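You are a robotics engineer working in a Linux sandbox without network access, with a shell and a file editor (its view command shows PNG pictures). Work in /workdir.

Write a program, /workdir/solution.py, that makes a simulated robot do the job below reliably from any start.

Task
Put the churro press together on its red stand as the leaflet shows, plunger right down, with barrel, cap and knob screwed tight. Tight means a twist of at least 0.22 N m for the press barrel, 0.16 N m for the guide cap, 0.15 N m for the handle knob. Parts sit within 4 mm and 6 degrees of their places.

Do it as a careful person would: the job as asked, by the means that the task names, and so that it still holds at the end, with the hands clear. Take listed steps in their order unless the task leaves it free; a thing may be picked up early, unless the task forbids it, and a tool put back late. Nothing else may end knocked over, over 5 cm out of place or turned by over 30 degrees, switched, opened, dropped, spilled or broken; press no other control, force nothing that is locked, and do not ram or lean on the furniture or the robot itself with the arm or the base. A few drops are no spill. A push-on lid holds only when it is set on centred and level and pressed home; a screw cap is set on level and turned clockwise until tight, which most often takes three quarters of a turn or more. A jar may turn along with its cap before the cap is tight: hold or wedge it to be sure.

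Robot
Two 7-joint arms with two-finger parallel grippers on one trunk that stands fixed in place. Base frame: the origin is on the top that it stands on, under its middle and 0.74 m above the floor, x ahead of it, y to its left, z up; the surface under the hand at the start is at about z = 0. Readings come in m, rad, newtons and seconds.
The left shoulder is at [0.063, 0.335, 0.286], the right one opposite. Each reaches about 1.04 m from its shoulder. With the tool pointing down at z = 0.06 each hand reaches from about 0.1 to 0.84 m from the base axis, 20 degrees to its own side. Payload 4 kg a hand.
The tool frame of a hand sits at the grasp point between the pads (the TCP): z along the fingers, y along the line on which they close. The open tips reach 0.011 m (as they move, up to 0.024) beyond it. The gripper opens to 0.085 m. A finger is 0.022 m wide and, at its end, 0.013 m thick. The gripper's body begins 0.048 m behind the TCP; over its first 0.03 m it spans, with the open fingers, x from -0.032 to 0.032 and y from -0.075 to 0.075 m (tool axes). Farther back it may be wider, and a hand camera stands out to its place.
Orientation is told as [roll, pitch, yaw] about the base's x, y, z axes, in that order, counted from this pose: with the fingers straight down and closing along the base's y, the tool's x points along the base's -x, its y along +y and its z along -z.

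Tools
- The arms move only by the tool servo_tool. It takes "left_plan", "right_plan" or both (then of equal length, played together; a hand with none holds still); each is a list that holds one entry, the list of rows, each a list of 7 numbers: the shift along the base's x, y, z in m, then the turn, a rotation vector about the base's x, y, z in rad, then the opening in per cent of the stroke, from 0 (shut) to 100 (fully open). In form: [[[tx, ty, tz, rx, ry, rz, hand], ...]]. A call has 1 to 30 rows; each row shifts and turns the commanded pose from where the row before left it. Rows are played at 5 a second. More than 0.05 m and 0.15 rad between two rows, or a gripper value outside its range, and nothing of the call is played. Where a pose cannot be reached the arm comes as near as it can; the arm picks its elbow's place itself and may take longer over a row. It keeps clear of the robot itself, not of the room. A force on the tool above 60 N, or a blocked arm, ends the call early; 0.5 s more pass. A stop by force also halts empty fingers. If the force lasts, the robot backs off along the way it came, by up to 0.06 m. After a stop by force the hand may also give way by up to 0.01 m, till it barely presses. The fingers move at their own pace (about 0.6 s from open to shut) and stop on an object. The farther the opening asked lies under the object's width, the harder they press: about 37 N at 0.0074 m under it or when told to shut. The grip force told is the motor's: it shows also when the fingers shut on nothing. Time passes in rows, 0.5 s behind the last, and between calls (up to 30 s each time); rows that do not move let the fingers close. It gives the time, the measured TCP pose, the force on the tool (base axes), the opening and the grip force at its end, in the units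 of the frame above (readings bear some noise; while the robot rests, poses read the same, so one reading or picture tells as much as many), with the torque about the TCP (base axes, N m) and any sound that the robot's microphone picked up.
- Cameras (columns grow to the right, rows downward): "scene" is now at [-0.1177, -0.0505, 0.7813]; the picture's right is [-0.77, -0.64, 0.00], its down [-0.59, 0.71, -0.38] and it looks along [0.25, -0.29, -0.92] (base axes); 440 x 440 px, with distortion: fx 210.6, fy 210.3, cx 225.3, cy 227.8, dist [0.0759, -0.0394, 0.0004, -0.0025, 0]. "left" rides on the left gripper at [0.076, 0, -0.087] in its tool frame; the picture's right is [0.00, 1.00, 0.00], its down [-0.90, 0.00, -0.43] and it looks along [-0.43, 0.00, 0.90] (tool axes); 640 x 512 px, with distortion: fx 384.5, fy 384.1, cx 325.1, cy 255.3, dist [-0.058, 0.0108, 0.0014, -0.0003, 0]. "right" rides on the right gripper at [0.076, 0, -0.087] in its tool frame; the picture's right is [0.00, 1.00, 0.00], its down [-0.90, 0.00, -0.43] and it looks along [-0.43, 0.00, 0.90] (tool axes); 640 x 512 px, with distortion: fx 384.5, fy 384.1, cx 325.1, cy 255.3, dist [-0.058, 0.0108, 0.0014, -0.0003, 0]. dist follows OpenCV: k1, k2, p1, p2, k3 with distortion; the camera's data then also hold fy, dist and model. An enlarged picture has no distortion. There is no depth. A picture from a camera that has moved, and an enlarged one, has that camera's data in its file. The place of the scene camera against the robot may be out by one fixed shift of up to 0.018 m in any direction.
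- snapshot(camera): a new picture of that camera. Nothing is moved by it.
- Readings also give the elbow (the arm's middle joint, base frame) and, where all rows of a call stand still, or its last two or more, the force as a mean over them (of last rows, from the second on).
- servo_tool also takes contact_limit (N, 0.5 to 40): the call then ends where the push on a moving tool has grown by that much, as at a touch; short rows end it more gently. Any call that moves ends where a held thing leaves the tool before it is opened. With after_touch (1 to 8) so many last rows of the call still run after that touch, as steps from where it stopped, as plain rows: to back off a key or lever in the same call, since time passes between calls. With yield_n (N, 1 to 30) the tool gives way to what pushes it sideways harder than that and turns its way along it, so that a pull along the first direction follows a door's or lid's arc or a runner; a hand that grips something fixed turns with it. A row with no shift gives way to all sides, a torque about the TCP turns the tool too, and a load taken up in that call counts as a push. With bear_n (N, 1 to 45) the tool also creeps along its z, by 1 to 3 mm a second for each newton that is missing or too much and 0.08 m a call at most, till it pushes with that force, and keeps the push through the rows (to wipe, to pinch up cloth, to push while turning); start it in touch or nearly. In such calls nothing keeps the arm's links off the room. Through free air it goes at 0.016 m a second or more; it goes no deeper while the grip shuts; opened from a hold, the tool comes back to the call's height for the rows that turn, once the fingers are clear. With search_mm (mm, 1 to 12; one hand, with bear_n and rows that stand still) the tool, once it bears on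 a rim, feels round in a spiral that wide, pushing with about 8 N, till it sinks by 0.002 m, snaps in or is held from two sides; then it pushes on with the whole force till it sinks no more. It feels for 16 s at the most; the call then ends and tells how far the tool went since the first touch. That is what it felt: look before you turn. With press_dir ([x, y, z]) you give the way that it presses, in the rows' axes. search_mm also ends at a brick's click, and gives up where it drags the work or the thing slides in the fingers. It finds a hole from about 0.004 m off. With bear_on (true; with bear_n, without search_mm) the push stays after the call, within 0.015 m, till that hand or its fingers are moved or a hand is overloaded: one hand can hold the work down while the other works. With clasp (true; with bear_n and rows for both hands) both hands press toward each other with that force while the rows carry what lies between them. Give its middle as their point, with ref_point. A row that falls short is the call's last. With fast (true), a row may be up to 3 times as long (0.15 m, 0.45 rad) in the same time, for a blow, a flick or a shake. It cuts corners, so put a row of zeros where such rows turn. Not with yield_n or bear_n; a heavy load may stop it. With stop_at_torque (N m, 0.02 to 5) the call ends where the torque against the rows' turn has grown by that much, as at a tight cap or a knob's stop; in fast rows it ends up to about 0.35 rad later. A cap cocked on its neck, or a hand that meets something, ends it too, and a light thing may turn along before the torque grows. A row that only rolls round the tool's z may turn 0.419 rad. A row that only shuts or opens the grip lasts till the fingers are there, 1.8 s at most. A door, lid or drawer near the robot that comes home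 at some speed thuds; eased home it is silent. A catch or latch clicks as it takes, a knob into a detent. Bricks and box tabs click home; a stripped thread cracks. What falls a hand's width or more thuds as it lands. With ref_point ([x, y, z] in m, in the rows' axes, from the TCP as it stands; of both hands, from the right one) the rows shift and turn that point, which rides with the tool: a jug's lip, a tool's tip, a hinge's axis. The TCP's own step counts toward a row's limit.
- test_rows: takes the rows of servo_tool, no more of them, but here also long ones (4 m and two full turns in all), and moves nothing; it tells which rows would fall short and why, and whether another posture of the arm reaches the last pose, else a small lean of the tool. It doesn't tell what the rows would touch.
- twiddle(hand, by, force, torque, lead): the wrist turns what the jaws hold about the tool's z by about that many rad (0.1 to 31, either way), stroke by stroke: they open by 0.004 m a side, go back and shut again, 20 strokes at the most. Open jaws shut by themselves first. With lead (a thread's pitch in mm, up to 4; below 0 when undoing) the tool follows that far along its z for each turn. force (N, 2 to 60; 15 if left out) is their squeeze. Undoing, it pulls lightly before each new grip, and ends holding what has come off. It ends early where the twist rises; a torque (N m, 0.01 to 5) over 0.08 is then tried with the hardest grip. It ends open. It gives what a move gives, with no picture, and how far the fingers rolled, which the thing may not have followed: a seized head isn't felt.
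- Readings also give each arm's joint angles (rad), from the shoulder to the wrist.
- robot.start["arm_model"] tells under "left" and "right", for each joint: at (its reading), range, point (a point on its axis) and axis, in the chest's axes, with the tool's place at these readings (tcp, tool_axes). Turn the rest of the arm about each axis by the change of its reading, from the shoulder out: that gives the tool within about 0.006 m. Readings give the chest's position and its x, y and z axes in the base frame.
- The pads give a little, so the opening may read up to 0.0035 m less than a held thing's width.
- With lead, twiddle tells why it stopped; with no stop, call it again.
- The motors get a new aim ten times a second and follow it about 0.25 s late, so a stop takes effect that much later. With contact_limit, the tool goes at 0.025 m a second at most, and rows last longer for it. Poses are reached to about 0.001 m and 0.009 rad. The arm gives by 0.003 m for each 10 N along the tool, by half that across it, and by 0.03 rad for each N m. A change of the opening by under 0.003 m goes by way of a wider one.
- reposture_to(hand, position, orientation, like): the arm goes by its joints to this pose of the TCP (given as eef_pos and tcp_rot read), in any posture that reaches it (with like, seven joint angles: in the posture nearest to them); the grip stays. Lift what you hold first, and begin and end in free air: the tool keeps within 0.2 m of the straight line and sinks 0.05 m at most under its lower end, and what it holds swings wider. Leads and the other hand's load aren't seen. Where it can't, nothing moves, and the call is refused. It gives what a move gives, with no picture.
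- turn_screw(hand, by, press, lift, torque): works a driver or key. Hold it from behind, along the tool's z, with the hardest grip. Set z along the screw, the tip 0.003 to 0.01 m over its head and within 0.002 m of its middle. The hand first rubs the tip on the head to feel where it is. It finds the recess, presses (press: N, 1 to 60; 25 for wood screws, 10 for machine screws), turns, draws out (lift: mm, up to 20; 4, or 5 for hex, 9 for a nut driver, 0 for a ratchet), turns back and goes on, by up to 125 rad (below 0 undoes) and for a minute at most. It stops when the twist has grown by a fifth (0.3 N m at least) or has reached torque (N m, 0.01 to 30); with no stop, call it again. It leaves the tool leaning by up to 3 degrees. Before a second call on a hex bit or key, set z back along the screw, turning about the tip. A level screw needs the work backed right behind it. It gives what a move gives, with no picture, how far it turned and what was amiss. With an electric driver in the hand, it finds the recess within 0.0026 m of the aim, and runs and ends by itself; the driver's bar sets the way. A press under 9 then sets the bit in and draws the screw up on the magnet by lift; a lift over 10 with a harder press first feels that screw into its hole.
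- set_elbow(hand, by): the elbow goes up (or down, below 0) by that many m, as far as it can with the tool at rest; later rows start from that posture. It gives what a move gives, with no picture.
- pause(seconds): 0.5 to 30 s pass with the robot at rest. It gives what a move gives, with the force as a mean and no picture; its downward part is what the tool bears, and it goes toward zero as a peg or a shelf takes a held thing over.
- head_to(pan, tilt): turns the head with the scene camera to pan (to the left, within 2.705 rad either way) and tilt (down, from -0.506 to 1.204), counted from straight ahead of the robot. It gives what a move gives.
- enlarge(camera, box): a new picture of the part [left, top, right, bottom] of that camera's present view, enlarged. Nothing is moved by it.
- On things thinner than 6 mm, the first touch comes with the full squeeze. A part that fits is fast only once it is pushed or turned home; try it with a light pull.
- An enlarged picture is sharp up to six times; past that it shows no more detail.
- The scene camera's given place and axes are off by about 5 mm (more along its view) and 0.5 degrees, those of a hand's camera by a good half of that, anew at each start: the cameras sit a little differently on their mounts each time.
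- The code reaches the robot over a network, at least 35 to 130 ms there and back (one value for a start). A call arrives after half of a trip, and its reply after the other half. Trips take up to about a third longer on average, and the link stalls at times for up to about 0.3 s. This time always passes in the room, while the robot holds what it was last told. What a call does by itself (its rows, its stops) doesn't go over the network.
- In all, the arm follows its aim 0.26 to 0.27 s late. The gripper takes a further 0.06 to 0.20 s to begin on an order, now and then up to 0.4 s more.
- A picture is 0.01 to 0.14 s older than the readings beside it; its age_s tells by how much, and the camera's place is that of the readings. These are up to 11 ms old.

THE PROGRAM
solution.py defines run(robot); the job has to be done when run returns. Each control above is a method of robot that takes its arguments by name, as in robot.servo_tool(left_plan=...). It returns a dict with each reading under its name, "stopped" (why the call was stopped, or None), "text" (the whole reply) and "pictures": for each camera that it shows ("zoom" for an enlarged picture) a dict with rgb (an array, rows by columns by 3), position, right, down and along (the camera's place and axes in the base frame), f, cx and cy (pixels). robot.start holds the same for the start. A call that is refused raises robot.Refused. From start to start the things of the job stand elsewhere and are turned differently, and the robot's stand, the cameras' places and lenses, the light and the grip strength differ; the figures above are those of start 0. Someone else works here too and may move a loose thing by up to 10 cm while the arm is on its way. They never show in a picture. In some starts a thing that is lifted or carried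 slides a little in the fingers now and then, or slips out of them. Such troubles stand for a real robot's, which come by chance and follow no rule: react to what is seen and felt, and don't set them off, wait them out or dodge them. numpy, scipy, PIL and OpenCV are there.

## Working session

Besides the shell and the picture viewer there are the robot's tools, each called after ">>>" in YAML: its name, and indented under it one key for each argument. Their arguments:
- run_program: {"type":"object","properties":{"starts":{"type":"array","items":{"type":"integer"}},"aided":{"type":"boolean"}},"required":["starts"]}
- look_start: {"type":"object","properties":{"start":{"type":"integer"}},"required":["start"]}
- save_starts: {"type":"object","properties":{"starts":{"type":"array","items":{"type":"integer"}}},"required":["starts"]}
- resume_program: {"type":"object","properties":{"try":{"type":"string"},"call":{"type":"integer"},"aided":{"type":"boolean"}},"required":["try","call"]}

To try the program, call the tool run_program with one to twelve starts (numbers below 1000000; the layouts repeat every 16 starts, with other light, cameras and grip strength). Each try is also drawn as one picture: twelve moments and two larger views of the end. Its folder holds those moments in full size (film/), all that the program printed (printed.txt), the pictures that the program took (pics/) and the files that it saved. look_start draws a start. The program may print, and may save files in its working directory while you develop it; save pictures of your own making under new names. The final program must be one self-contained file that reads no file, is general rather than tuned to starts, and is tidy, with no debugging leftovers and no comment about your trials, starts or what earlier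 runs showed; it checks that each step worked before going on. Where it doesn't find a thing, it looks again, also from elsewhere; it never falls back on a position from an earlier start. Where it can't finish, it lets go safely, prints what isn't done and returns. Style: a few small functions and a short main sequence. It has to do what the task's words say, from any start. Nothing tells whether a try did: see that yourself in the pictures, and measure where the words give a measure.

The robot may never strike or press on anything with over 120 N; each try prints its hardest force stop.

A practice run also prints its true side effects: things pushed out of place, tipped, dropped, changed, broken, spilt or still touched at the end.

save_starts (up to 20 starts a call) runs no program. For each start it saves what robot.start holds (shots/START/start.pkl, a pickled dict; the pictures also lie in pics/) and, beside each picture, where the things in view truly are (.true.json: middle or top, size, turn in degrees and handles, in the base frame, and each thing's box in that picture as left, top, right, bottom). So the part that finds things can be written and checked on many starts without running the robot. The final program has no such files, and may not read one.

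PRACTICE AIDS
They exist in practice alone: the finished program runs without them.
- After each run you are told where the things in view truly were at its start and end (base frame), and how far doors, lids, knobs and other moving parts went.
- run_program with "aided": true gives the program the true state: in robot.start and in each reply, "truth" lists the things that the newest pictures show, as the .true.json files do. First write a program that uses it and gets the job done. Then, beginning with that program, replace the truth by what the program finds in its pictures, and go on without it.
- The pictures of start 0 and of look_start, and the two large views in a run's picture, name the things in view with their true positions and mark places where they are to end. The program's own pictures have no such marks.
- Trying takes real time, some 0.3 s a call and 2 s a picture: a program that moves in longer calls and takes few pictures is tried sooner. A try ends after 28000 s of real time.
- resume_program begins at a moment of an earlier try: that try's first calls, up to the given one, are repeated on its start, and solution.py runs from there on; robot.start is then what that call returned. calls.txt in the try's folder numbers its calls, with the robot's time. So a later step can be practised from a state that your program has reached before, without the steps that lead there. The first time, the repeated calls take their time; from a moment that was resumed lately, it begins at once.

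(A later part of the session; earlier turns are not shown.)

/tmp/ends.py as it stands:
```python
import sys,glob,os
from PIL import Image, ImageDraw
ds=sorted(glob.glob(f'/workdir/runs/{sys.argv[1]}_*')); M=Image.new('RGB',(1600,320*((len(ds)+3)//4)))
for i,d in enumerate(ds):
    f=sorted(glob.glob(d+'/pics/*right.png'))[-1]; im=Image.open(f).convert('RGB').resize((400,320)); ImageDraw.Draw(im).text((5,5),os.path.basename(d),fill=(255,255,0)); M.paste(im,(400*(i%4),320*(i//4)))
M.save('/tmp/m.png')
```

>>> run_program:
  starts: [31000,31001,31002,31003,31004,31005,31006,31007,31008,31009,31010,31011]

```text
start 31000: the program ran to its end; ended at 1254 s after 580 calls; force stops 0; side effects: none; picture: runs/055_start31000/film.png
truly, at the start (base frame, m): star nozzle middle [0.051, -0.233, 0.025], turned 135.0 degrees; plunger middle [0.116, -0.112, 0.083], turned -20.0 degrees; cross handle middle [0.344, -0.31, 0.01], turned 65.0 degrees; guide cap middle [0.298, -0.1, 0.015], turned -178.0 degrees; handle knob middle [0.217, -0.13, 0.015], turned -138.0 degrees; nozzle rest middle [0.298, -0.44, 0.017], turned 90.0 degrees; lime mould middle [0.288, 0.067, 0.053], turned 90.0 degrees; mamey mould middle [0.288, 0.119, 0.053], turned 90.0 degrees; pineapple mould middle [0.208, 0.067, 0.053], turned 90.0 degrees; pineapple mould middle [0.288, 0.171, 0.053], turned 90.0 degrees; hopper middle [0.293, -0.74, 0.048], turned 90.0 degrees; hibiscus mould middle [0.208, 0.119, 0.053], turned 90.0 degrees
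truly, at the end (base frame, m): plunger middle [0.208, -0.299, 0.189], turned 172.0 degrees; cross handle middle [0.208, -0.299, 0.253], turned -91.0 degrees; press barrel middle [0.208, -0.3, 0.148], turned 31.0 degrees; guide cap middle [0.208, -0.3, 0.212], turned -28.0 degrees; handle knob middle [0.208, -0.299, 0.277], turned -91.0 degrees; lime mould middle [0.288, 0.067, 0.053], turned 90.0 degrees; mamey mould middle [0.288, 0.119, 0.053], turned 90.0 degrees; pineapple mould middle [0.208, 0.067, 0.053], turned 90.0 degrees; hibiscus mould middle [0.208, 0.119, 0.053], turned 90.0 degrees; pineapple mould middle [0.288, 0.171, 0.053], turned 90.0 degrees; mamey mould middle [0.208, 0.171, 0.053], turned 90.0 degrees; mould holder middle [0.248, 0.145, 0.016], turned 90.0 degrees; nozzle rest middle [0.298, -0.44, 0.017], turned 90.0 degrees; hibiscus mould middle [0.288, 0.223, 0.053], turned 90.0 degrees; lime mould middle [0.208, 0.223, 0.053], turned 90.0 degrees; leaflet middle [-0.139, -0.338, 0.133], turned 101.0 degrees
knob: a move was stopped: stopped in row 12 (right hand): the held thing left the tool; the commanded pose is now the measured one

start 31001: the program ran to its end; ended at 1232 s after 599 calls; force stops 0; side effects: none; picture: runs/055_start31001/film.png
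truly, at the start (base frame, m): star nozzle middle [0.098, -0.636, 0.025], turned 85.0 degrees; plunger middle [0.167, -0.326, 0.083], turned -69.0 degrees; cross handle middle [0.288, -0.61, 0.01], turned 13.0 degrees; press barrel middle [0.12, -0.734, 0.058], turned 157.0 degrees; guide cap middle [0.283, -0.448, 0.015], turned -38.0 degrees; handle knob middle [0.124, -0.396, 0.015], turned -101.0 degrees; hibiscus mould middle [0.238, -0.027, 0.053], turned 90.0 degrees; pineapple mould middle [0.238, -0.079, 0.053], turned 90.0 degrees; nozzle rest middle [0.248, -0.69, 0.017], turned 90.0 degrees; mamey mould middle [0.238, -0.131, 0.053], turned 90.0 degrees; leaflet middle [-0.143, -0.468, 0.133], turned 102.0 degrees; lime mould middle [0.238, -0.183, 0.053], turned 90.0 degrees
truly, at the end (base frame, m): cross handle middle [0.157, -0.55, 0.253], turned -90.0 degrees; press barrel middle [0.158, -0.55, 0.147], turned -67.0 degrees; guide cap middle [0.158, -0.55, 0.212], turned 92.0 degrees; handle knob middle [0.157, -0.55, 0.277], turned 20.0 degrees; lime mould middle [0.238, -0.183, 0.053], turned 90.0 degrees; mamey mould middle [0.238, -0.131, 0.053], turned 90.0 degrees; pineapple mould middle [0.158, -0.183, 0.053], turned 90.0 degrees; hibiscus mould middle [0.158, -0.131, 0.053], turned 90.0 degrees; pineapple mould middle [0.238, -0.079, 0.053], turned 90.0 degrees; nozzle rest middle [0.248, -0.69, 0.017], turned 90.0 degrees; mamey mould middle [0.158, -0.079, 0.053], turned 90.0 degrees; mould holder middle [0.198, -0.105, 0.016], turned 90.0 degrees; hibiscus mould middle [0.238, -0.027, 0.053], turned 90.0 degrees; lime mould middle [0.158, -0.027, 0.053], turned 90.0 degrees; leaflet middle [-0.143, -0.468, 0.133], turned 102.0 degrees
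nozzle: a move was stopped: stopped in row 10 (right hand): the held thing left the tool; the commanded pose is now the measured one
nozzle: a move was stopped: stopped in row 19 (right hand): the held thing left the tool; the commanded pose is now the measured one
cap: the hand touched something on its way down to the cap

start 31002: the program ran to its end; ended at 932 s after 421 calls; force stops 0; side effects: none; picture: runs/055_start31002/film.png
truly, at the start (base frame, m): star nozzle middle [0.338, -0.323, 0.025], turned -159.0 degrees; plunger middle [0.052, -0.217, 0.083], turned -37.0 degrees; cross handle middle [0.277, -0.035, 0.01], turned 9.0 degrees; guide cap middle [0.338, -0.18, 0.015], turned 46.0 degrees; handle knob middle [0.236, -0.103, 0.015], turned 86.0 degrees; nozzle rest middle [0.298, -0.44, 0.017], turned 90.0 degrees; lime mould middle [0.288, 0.067, 0.053], turned 90.0 degrees; hopper middle [0.293, -0.74, 0.048], turned 90.0 degrees; mamey mould middle [0.288, 0.119, 0.053], turned 90.0 degrees; pineapple mould middle [0.288, 0.171, 0.053], turned 90.0 degrees; hibiscus mould middle [0.288, 0.223, 0.053], turned 90.0 degrees; pineapple mould middle [0.208, 0.067, 0.053], turned 90.0 degrees; hibiscus mould middle [0.208, 0.119, 0.053], turned 90.0 degrees; mould holder middle [0.248, 0.145, 0.016], turned 90.0 degrees
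truly, at the end (base frame, m): plunger middle [0.207, -0.3, 0.189], turned 82.0 degrees; cross handle middle [0.207, -0.3, 0.253], turned -92.0 degrees; press barrel middle [0.208, -0.3, 0.147], turned 13.0 degrees; guide cap middle [0.208, -0.3, 0.212], turned -149.0 degrees; handle knob middle [0.207, -0.3, 0.277], turned -173.0 degrees; lime mould middle [0.288, 0.067, 0.053], turned 90.0 degrees; mamey mould middle [0.288, 0.119, 0.053], turned 90.0 degrees; pineapple mould middle [0.208, 0.067, 0.053], turned 90.0 degrees; hibiscus mould middle [0.208, 0.119, 0.053], turned 90.0 degrees; pineapple mould middle [0.288, 0.171, 0.053], turned 90.0 degrees; nozzle rest middle [0.298, -0.44, 0.017], turned 90.0 degrees; mamey mould middle [0.208, 0.171, 0.053], turned 90.0 degrees; mould holder middle [0.248, 0.145, 0.016], turned 90.0 degrees; hibiscus mould middle [0.288, 0.223, 0.053], turned 90.0 degrees; lime mould middle [0.208, 0.223, 0.053], turned 90.0 degrees; leaflet middle [-0.132, -0.357, 0.133], turned 85.0 degrees

start 31003: the program ran to its end; ended at 936 s after 429 calls; force stops 0; side effects: none; picture: runs/055_start31003/film.png
truly, at the start (base frame, m): star nozzle middle [0.267, -0.798, 0.025], turned 87.0 degrees; plunger middle [-0.01, -0.41, 0.083], turned 52.0 degrees; cross handle middle [0.313, -0.532, 0.01], turned 85.0 degrees; press barrel middle [0.049, -0.689, 0.058], turned 35.0 degrees; guide cap middle [0.21, -0.289, 0.015], turned -166.0 degrees; handle knob middle [0.257, -0.479, 0.015], turned 27.0 degrees; pineapple mould middle [0.238, -0.079, 0.053], turned 90.0 degrees; mamey mould middle [0.238, -0.131, 0.053], turned 90.0 degrees; hibiscus mould middle [0.238, -0.027, 0.053], turned 90.0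 degrees; lime mould middle [0.238, -0.183, 0.053], turned 90.0 degrees; mamey mould middle [0.158, -0.079, 0.053], turned 90.0 degrees; mould holder middle [0.198, -0.105, 0.016], turned 90.0 degrees; hibiscus mould middle [0.158, -0.131, 0.053], turned 90.0 degrees; lime mould middle [0.158, -0.027, 0.053], turned 90.0 degrees; nozzle rest middle [0.248, -0.69, 0.017], turned 90.0 degrees; pineapple mould middle [0.158, -0.183, 0.053], turned 90.0 degrees
truly, at the end (base frame, m): cross handle middle [0.158, -0.55, 0.253], turned 88.0 degrees; press barrel middle [0.158, -0.55, 0.147], turned -132.0 degrees; guide cap middle [0.158, -0.55, 0.212], turned -18.0 degrees; handle knob middle [0.158, -0.55, 0.277], turned 135.0 degrees; lime mould middle [0.238, -0.183, 0.053], turned 90.0 degrees; mamey mould middle [0.238, -0.131, 0.053], turned 90.0 degrees; pineapple mould middle [0.158, -0.183, 0.053], turned 90.0 degrees; hibiscus mould middle [0.158, -0.131, 0.053], turned 90.0 degrees; pineapple mould middle [0.238, -0.079, 0.053], turned 90.0 degrees; mamey mould middle [0.158, -0.079, 0.053], turned 90.0 degrees; mould holder middle [0.198, -0.105, 0.016], turned 90.0 degrees; nozzle rest middle [0.248, -0.69, 0.017], turned 90.0 degrees; hibiscus mould middle [0.238, -0.027, 0.053], turned 90.0 degrees; lime mould middle [0.158, -0.027, 0.053], turned 90.0 degrees; leaflet middle [-0.2, -0.448, 0.133], turned 90.0 degrees

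start 31004: the program ran to its end; ended at 858 s after 393 calls; force stops 0; side effects: none; picture: runs/055_start31004/film.png
truly, at the start (base frame, m): star nozzle middle [0.149, -0.723, 0.025], turned 166.0 degrees; plunger middle [0.008, -0.508, 0.083], turned 168.0 degrees; cross handle middle [0.331, -0.574, 0.01], turned -103.0 degrees; press barrel middle [0.026, -0.653, 0.058], turned -148.0 degrees; guide cap middle [0.266, -0.357, 0.015], turned 43.0 degrees; pineapple mould middle [0.238, -0.079, 0.053], turned 90.0 degrees; hibiscus mould middle [0.238, -0.027, 0.053], turned 90.0 degrees; mamey mould middle [0.238, -0.131, 0.053], turned 90.0 degrees; lime mould middle [0.238, -0.183, 0.053], turned 90.0 degrees; nozzle rest middle [0.248, -0.69, 0.017], turned 90.0 degrees; mamey mould middle [0.158, -0.079, 0.053], turned 90.0 degrees; lime mould middle [0.158, -0.027, 0.053], turned 90.0 degrees; hibiscus mould middle [0.158, -0.131, 0.053], turned 90.0 degrees
truly, at the end (base frame, m): cross handle middle [0.157, -0.55, 0.253], turned -91.0 degrees; press barrel middle [0.158, -0.55, 0.147], turned 46.0 degrees; guide cap middle [0.158, -0.55, 0.212], turned 164.0 degrees; handle knob middle [0.157, -0.55, 0.277], turned -85.0 degrees; lime mould middle [0.238, -0.183, 0.053], turned 90.0 degrees; mamey mould middle [0.238, -0.131, 0.053], turned 90.0 degrees; pineapple mould middle [0.158, -0.183, 0.053], turned 90.0 degrees; hibiscus mould middle [0.158, -0.131, 0.053], turned 90.0 degrees; pineapple mould middle [0.238, -0.079, 0.053], turned 90.0 degrees; nozzle rest middle [0.248, -0.69, 0.017], turned 90.0 degrees; mamey mould middle [0.158, -0.079, 0.053], turned 90.0 degrees; mould holder middle [0.198, -0.105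, 0.016], turned 90.0 degrees; hibiscus mould middle [0.238, -0.027, 0.053], turned 90.0 degrees; lime mould middle [0.158, -0.027, 0.053], turned 90.0 degrees; leaflet middle [-0.2, -0.527, 0.133], turned 98.0 degrees

start 31005: the program ran to its end; ended at 872 s after 412 calls; force stops 0; side effects: none; picture: runs/055_start31005/film.png
truly, at the start (base frame, m): star nozzle middle [0.247, -0.804, 0.025], turned -58.0 degrees; plunger middle [0.046, -0.426, 0.083], turned -45.0 degrees; cross handle middle [0.262, -0.301, 0.01], turned 56.0 degrees; press barrel middle [0.045, -0.668, 0.058], turned 68.0 degrees; guide cap middle [0.284, -0.578, 0.015], turned 99.0 degrees; handle knob middle [0.229, -0.412, 0.015], turned 58.0 degrees; nozzle rest middle [0.248, -0.69, 0.017], turned 90.0 degrees; hopper middle [0.243, -0.99, 0.048], turned 90.0 degrees; hibiscus mould middle [0.238, -0.027, 0.053], turned 90.0 degrees; pineapple mould middle [0.238, -0.079, 0.053], turned 90.0 degrees; mamey mould middle [0.238, -0.131, 0.053], turned 90.0 degrees; leaflet middle [-0.138, -0.531, 0.133], turned 100.0 degrees; lime mould middle [0.238, -0.183, 0.053], turned 90.0 degrees; mould holder middle [0.198, -0.105, 0.016], turned 90.0 degrees; lime mould middle [0.158, -0.027, 0.053], turned 90.0 degrees
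truly, at the end (base frame, m): cross handle middle [0.158, -0.549, 0.253], turned -91.0 degrees; press barrel middle [0.158, -0.55, 0.148], turned -66.0 degrees; guide cap middle [0.158, -0.55, 0.212], turned -96.0 degrees; handle knob middle [0.158, -0.549, 0.277], turned 175.0 degrees; lime mould middle [0.238, -0.183, 0.053], turned 90.0 degrees; mamey mould middle [0.238, -0.131, 0.053], turned 90.0 degrees; pineapple mould middle [0.158, -0.183, 0.053], turned 90.0 degrees; hibiscus mould middle [0.158, -0.131, 0.053], turned 90.0 degrees; pineapple mould middle [0.238, -0.079, 0.053], turned 90.0 degrees; nozzle rest middle [0.248, -0.69, 0.017], turned 90.0 degrees; mamey mould middle [0.158, -0.079, 0.053], turned 90.0 degrees; mould holder middle [0.198, -0.105, 0.016], turned 90.0 degrees; hibiscus mould middle [0.238, -0.027, 0.053], turned 90.0 degrees; leaflet middle [-0.138, -0.531, 0.133], turned 100.0 degrees; lime mould middle [0.158, -0.027, 0.053], turned 90.0 degrees

start 31006: the program ran to its end; ended at 936 s after 436 calls; force stops 0; side effects: none; picture: runs/055_start31006/film.png
truly, at the start (base frame, m): star nozzle middle [0.069, -0.229, 0.025], turned 107.0 degrees; plunger middle [0.083, -0.099, 0.083], turned 18.0 degrees; cross handle middle [0.354, -0.312, 0.01], turned 106.0 degrees; guide cap middle [0.305, -0.178, 0.015], turned -85.0 degrees; handle knob middle [0.218, -0.144, 0.015], turned -166.0 degrees; hopper middle [0.293, -0.74, 0.048], turned 90.0 degrees; nozzle rest middle [0.298, -0.44, 0.017], turned 90.0 degrees; lime mould middle [0.288, 0.067, 0.053], turned 90.0 degrees; mamey mould middle [0.288, 0.119, 0.053], turned 90.0 degrees; pineapple mould middle [0.288, 0.171, 0.053],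 turned 90.0 degrees; pineapple mould middle [0.208, 0.067, 0.053], turned 90.0 degrees; hibiscus mould middle [0.208, 0.119, 0.053], turned 90.0 degrees; hibiscus mould middle [0.288, 0.223, 0.053], turned 90.0 degrees; mamey mould middle [0.208, 0.171, 0.053], turned 90.0 degrees; mould holder middle [0.248, 0.145, 0.016], turned 90.0 degrees
truly, at the end (base frame, m): plunger middle [0.207, -0.3, 0.189], turned 171.0 degrees; cross handle middle [0.207, -0.3, 0.253], turned 88.0 degrees; press barrel middle [0.208, -0.3, 0.147], turned 17.0 degrees; guide cap middle [0.208, -0.3, 0.212], turned 75.0 degrees; handle knob middle [0.207, -0.3, 0.277], turned -61.0 degrees; lime mould middle [0.288, 0.067, 0.053], turned 90.0 degrees; mamey mould middle [0.288, 0.119, 0.053], turned 90.0 degrees; pineapple mould middle [0.208, 0.067, 0.053], turned 90.0 degrees; hibiscus mould middle [0.208, 0.119, 0.053], turned 90.0 degrees; pineapple mould middle [0.288, 0.171, 0.053], turned 90.0 degrees; nozzle rest middle [0.298, -0.44, 0.017], turned 90.0 degrees; mamey mould middle [0.208, 0.171, 0.053], turned 90.0 degrees; mould holder middle [0.248, 0.145, 0.016], turned 90.0 degrees; hibiscus mould middle [0.288, 0.223, 0.053], turned 90.0 degrees; lime mould middle [0.208, 0.223, 0.053], turned 90.0 degrees

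start 31007: the program ran to its end; ended at 1260 s after 595 calls; force stops 0; side effects: none; picture: runs/055_start31007/film.png
truly, at the start (base frame, m): star nozzle middle [0.316, -0.53, 0.025], turned -118.0 degrees; plunger middle [0.066, -0.13, 0.083], turned -135.0 degrees; cross handle middle [0.296, -0.085, 0.01], turned -7.0 degrees; press barrel middle [0.2, -0.458, 0.058], turned -110.0 degrees; guide cap middle [0.335, -0.16, 0.015], turned -1.0 degrees; handle knob middle [0.259, -0.147, 0.015], turned -38.0 degrees; nozzle rest middle [0.298, -0.44, 0.017], turned 90.0 degrees; lime mould middle [0.288, 0.067, 0.053], turned 90.0 degrees; mamey mould middle [0.288, 0.119, 0.053], turned 90.0 degrees; pineapple mould middle [0.208, 0.067, 0.053], turned 90.0 degrees; hibiscus mould middle [0.208, 0.119, 0.053], turned 90.0 degrees; hopper middle [0.293, -0.74, 0.048], turned 90.0 degrees; pineapple mould middle [0.288, 0.171, 0.053], turned 90.0 degrees; mamey mould middle [0.208, 0.171, 0.053], turned 90.0 degrees; mould holder middle [0.248, 0.145, 0.016], turned 90.0 degrees; hibiscus mould middle [0.288, 0.223, 0.053], turned 90.0 degrees
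truly, at the end (base frame, m): plunger middle [0.207, -0.3, 0.189], turned -8.0 degrees; cross handle middle [0.207, -0.3, 0.253], turned -92.0 degrees; press barrel middle [0.208, -0.3, 0.147], turned 104.0 degrees; guide cap middle [0.208, -0.3, 0.212], turned 129.0 degrees; handle knob middle [0.207, -0.3, 0.277], turned 39.0 degrees; lime mould middle [0.288, 0.067, 0.053], turned 90.0 degrees; mamey mould middle [0.288, 0.119, 0.053], turned 90.0 degrees; pineapple mould middle [0.208, 0.067, 0.053], turned 90.0 degrees; hibiscus mould middle [0.208, 0.119, 0.053], turned 90.0 degrees; pineapple mould middle [0.288, 0.171, 0.053], turned 90.0 degrees; nozzle rest middle [0.298, -0.44, 0.017], turned 90.0 degrees; mould holder middle [0.248, 0.145, 0.016], turned 90.0 degrees; mamey mould middle [0.208, 0.171, 0.053], turned 90.0 degrees; hibiscus mould middle [0.288, 0.223, 0.053], turned 90.0 degrees; lime mould middle [0.208, 0.223, 0.053], turned 90.0 degrees; leaflet middle [-0.154, -0.368, 0.133], turned 89.0 degrees
handle: a move was stopped: stopped in row 6 (right hand): the held thing left the tool; the commanded pose is now the measured one
handle: a move was stopped: stopped in row 1 (right hand): the held thing left the tool; the commanded pose is now the measured one

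start 31008: the program ran to its end; ended at 967 s after 442 calls; force stops 0; side effects: none; picture: runs/055_start31008/film.png
truly, at the start (base frame, m): star nozzle middle [0.187, -0.552, 0.025], turned -80.0 degrees; plunger middle [0.173, -0.093, 0.083], turned -79.0 degrees; cross handle middle [0.322, -0.342, 0.01], turned 139.0 degrees; press barrel middle [0.122, -0.45, 0.058], turned 87.0 degrees; guide cap middle [0.303, -0.164, 0.015], turned 110.0 degrees; handle knob middle [0.209, -0.016, 0.015], turned -11.0 degrees; hopper middle [0.293, -0.74, 0.048], turned 90.0 degrees; lime mould middle [0.288, 0.067, 0.053], turned 90.0 degrees; mamey mould middle [0.288, 0.119, 0.053], turned 90.0 degrees; pineapple mould middle [0.208, 0.067, 0.053], turned 90.0 degrees; pineapple mould middle [0.288, 0.171, 0.053], turned 90.0 degrees; hibiscus mould middle [0.208, 0.119, 0.053], turned 90.0 degrees; nozzle rest middle [0.298, -0.44, 0.017], turned 90.0 degrees
truly, at the end (base frame, m): plunger middle [0.207, -0.3, 0.189], turned 82.0 degrees; cross handle middle [0.207, -0.3, 0.253], turned 88.0 degrees; press barrel middle [0.208, -0.3, 0.147], turned -31.0 degrees; guide cap middle [0.208, -0.3, 0.212], turned -88.0 degrees; handle knob middle [0.207, -0.3, 0.277], turned -162.0 degrees; lime mould middle [0.288, 0.067, 0.053], turned 90.0 degrees; mamey mould middle [0.288, 0.119, 0.053], turned 90.0 degrees; pineapple mould middle [0.208, 0.067, 0.053], turned 90.0 degrees; hibiscus mould middle [0.208, 0.119, 0.053], turned 90.0 degrees; pineapple mould middle [0.288, 0.171, 0.053], turned 90.0 degrees; nozzle rest middle [0.298, -0.44, 0.017], turned 90.0 degrees; mamey mould middle [0.208, 0.171, 0.053], turned 90.0 degrees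; mould holder middle [0.248, 0.145, 0.016], turned 90.0 degrees; hibiscus mould middle [0.288, 0.223, 0.053], turned 90.0 degrees; lime mould middle [0.208, 0.223, 0.053], turned 90.0 degrees; leaflet middle [-0.153, -0.354, 0.133], turned 95.0 degrees
nozzle: the fingers are 0 mm apart, so the nozzle is not held properly

start 31009: the program ran to its end; ended at 890 s after 424 calls; force stops 0; side effects: none; picture: runs/055_start31009/film.png
truly, at the start (base frame, m): star nozzle middle [0.046, -0.711, 0.025], turned -167.0 degrees; plunger middle [0.01, -0.474, 0.083], turned -127.0 degrees; cross handle middle [0.202, -0.346, 0.01], turned 149.0 degrees; press barrel middle [0.15, -0.719, 0.058], turned -167.0 degrees; guide cap middle [0.316, -0.351, 0.015], turned 2.0 degrees; handle knob middle [0.285, -0.539, 0.015], turned 19.0 degrees; lime mould middle [0.238, -0.183, 0.053], turned 90.0 degrees; pineapple mould middle [0.238, -0.079, 0.053], turned 90.0 degrees; hibiscus mould middle [0.238, -0.027, 0.053], turned 90.0 degrees; mamey mould middle [0.238, -0.131, 0.053], turned 90.0 degrees; pineapple mould middle [0.158, -0.183, 0.053], turned 90.0 degrees; hibiscus mould middle [0.158, -0.131, 0.053], turned 90.0 degrees; mamey mould middle [0.158, -0.079, 0.053], turned 90.0 degrees; lime mould middle [0.158, -0.027, 0.053], turned 90.0 degrees; mould holder middle [0.198, -0.105, 0.016], turned 90.0 degrees; nozzle rest middle [0.248, -0.69, 0.017], turned 90.0 degrees
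truly, at the end (base frame, m): cross handle middle [0.157, -0.55, 0.253], turned 89.0 degrees; press barrel middle [0.158, -0.55, 0.147], turned 11.0 degrees; guide cap middle [0.158, -0.55, 0.212], turned 123.0 degrees; handle knob middle [0.157, -0.55, 0.277], turned 142.0 degrees; lime mould middle [0.238, -0.183, 0.053], turned 90.0 degrees; mamey mould middle [0.238, -0.131, 0.053], turned 90.0 degrees; pineapple mould middle [0.158, -0.183, 0.053], turned 90.0 degrees; hibiscus mould middle [0.158, -0.131, 0.053], turned 90.0 degrees; pineapple mould middle [0.238, -0.079, 0.053], turned 90.0 degrees; mamey mould middle [0.158, -0.079, 0.053], turned 90.0 degrees; mould holder middle [0.198, -0.105, 0.016], turned 90.0 degrees; nozzle rest middle [0.248, -0.69, 0.017], turned 90.0 degrees; hibiscus mould middle [0.238, -0.027, 0.053], turned 90.0 degrees; lime mould middle [0.158, -0.027, 0.053], turned 90.0 degrees; leaflet middle [-0.175, -0.557, 0.133], turned 79.0 degrees

start 31010: the program ran to its end; ended at 990 s after 474 calls; force stops 0; side effects: none; picture: runs/055_start31010/film.png
truly, at the start (base frame, m): star nozzle middle [0.248, -0.553, 0.025], turned -5.0 degrees; plunger middle [0.17, -0.119, 0.083], turned -136.0 degrees; cross handle middle [0.339, -0.274, 0.01], turned -59.0 degrees; press barrel middle [0.166, -0.493, 0.058], turned 116.0 degrees; guide cap middle [0.295, -0.128, 0.015], turned 80.0 degrees; handle knob middle [0.055, -0.149, 0.015], turned 161.0 degrees; hopper middle [0.293, -0.74, 0.048], turned 90.0 degrees; lime mould middle [0.288, 0.067, 0.053], turned 90.0 degrees; nozzle rest middle [0.298, -0.44, 0.017], turned 90.0 degrees; mamey mould middle [0.288, 0.119, 0.053], turned 90.0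 degrees; pineapple mould middle [0.288, 0.171, 0.053], turned 90.0 degrees; pineapple mould middle [0.208, 0.067, 0.053], turned 90.0 degrees; hibiscus mould middle [0.208, 0.119, 0.053], turned 90.0 degrees
truly, at the end (base frame, m): plunger middle [0.207, -0.3, 0.189], turned 82.0 degrees; cross handle middle [0.207, -0.3, 0.253], turned -92.0 degrees; press barrel middle [0.208, -0.3, 0.148], turned -11.0 degrees; guide cap middle [0.208, -0.3, 0.212], turned -122.0 degrees; handle knob middle [0.207, -0.3, 0.277], turned -77.0 degrees; lime mould middle [0.288, 0.067, 0.053], turned 90.0 degrees; mamey mould middle [0.288, 0.119, 0.053], turned 90.0 degrees; pineapple mould middle [0.208, 0.067, 0.053], turned 90.0 degrees; hibiscus mould middle [0.208, 0.119, 0.053], turned 90.0 degrees; pineapple mould middle [0.288, 0.171, 0.053], turned 90.0 degrees; nozzle rest middle [0.298, -0.44, 0.017], turned 90.0 degrees; mamey mould middle [0.208, 0.171, 0.053], turned 90.0 degrees; mould holder middle [0.248, 0.145, 0.016], turned 90.0 degrees; hibiscus mould middle [0.288, 0.223, 0.053], turned 90.0 degrees; lime mould middle [0.208, 0.223, 0.053], turned 90.0 degrees; leaflet middle [-0.131, -0.365, 0.133], turned 89.0 degrees
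handle: a move was stopped: stopped in row 9 (right hand): the held thing left the tool; the commanded pose is now the measured one

start 31011: the program ran to its end; ended at 952 s after 437 calls; force stops 0; side effects: none; picture: runs/055_start31011/film.png
truly, at the start (base frame, m): star nozzle middle [0.221, -0.768, 0.025], turned -19.0 degrees; plunger middle [0.023, -0.462, 0.083], turned 166.0 degrees; cross handle middle [0.283, -0.436, 0.01], turned -61.0 degrees; press barrel middle [0.015, -0.642, 0.058], turned 72.0 degrees; guide cap middle [0.156, -0.329, 0.015], turned -11.0 degrees; handle knob middle [0.187, -0.436, 0.015], turned -46.0 degrees; nozzle rest middle [0.248, -0.69, 0.017], turned 90.0 degrees; hopper middle [0.243, -0.99, 0.048], turned 90.0 degrees; leaflet middle [-0.168, -0.565, 0.133], turned 95.0 degrees; hibiscus mould middle [0.238, -0.027, 0.053], turned 90.0 degrees; pineapple mould middle [0.238, -0.079, 0.053], turned 90.0 degrees; mamey mould middle [0.238, -0.131, 0.053], turned 90.0 degrees; lime mould middle [0.238, -0.183, 0.053], turned 90.0 degrees; lime mould middle [0.158, -0.027, 0.053], turned 90.0 degrees; mamey mould middle [0.158, -0.079, 0.053], turned 90.0 degrees
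truly, at the end (base frame, m): cross handle middle [0.157, -0.55, 0.253], turned -90.0 degrees; press barrel middle [0.158, -0.55, 0.147], turned -118.0 degrees; guide cap middle [0.158, -0.55, 0.212], turned 104.0 degrees; handle knob middle [0.157, -0.55, 0.277], turned 7.0 degrees; lime mould middle [0.238, -0.183, 0.053], turned 90.0 degrees; mamey mould middle [0.238, -0.131, 0.053], turned 90.0 degrees; pineapple mould middle [0.158, -0.183, 0.053], turned 90.0 degrees; hibiscus mould middle [0.158, -0.131, 0.053], turned 90.0 degrees; pineapple mould middle [0.238, -0.079, 0.053], turned 90.0 degrees; mamey mould middle [0.158, -0.079, 0.053], turned 90.0 degrees; mould holder middle [0.198, -0.105, 0.016], turned 90.0 degrees; nozzle rest middle [0.248, -0.69, 0.017], turned 90.0 degrees; hibiscus mould middle [0.238, -0.027, 0.053], turned 90.0 degrees; lime mould middle [0.158, -0.027, 0.053], turned 90.0 degrees; leaflet middle [-0.168, -0.565, 0.133], turned 95.0 degrees
```

```bash
cd /workdir; python3 /tmp/ends.py 055; grep -c set_elbow runs/055_*/calls.txt | tr '\n' ' '
```

```text
runs/055_start31000/calls.txt:2 runs/055_start31001/calls.txt:0 runs/055_start31002/calls.txt:0 runs/055_start31003/calls.txt:0 runs/055_start31004/calls.txt:0 runs/055_start31005/calls.txt:0 runs/055_start31006/calls.txt:0 runs/055_start31007/calls.txt:4 runs/055_start31008/calls.txt:0 runs/055_start31009/calls.txt:0 runs/055_start31010/calls.txt:0 runs/055_start31011/calls.txt:0 
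```

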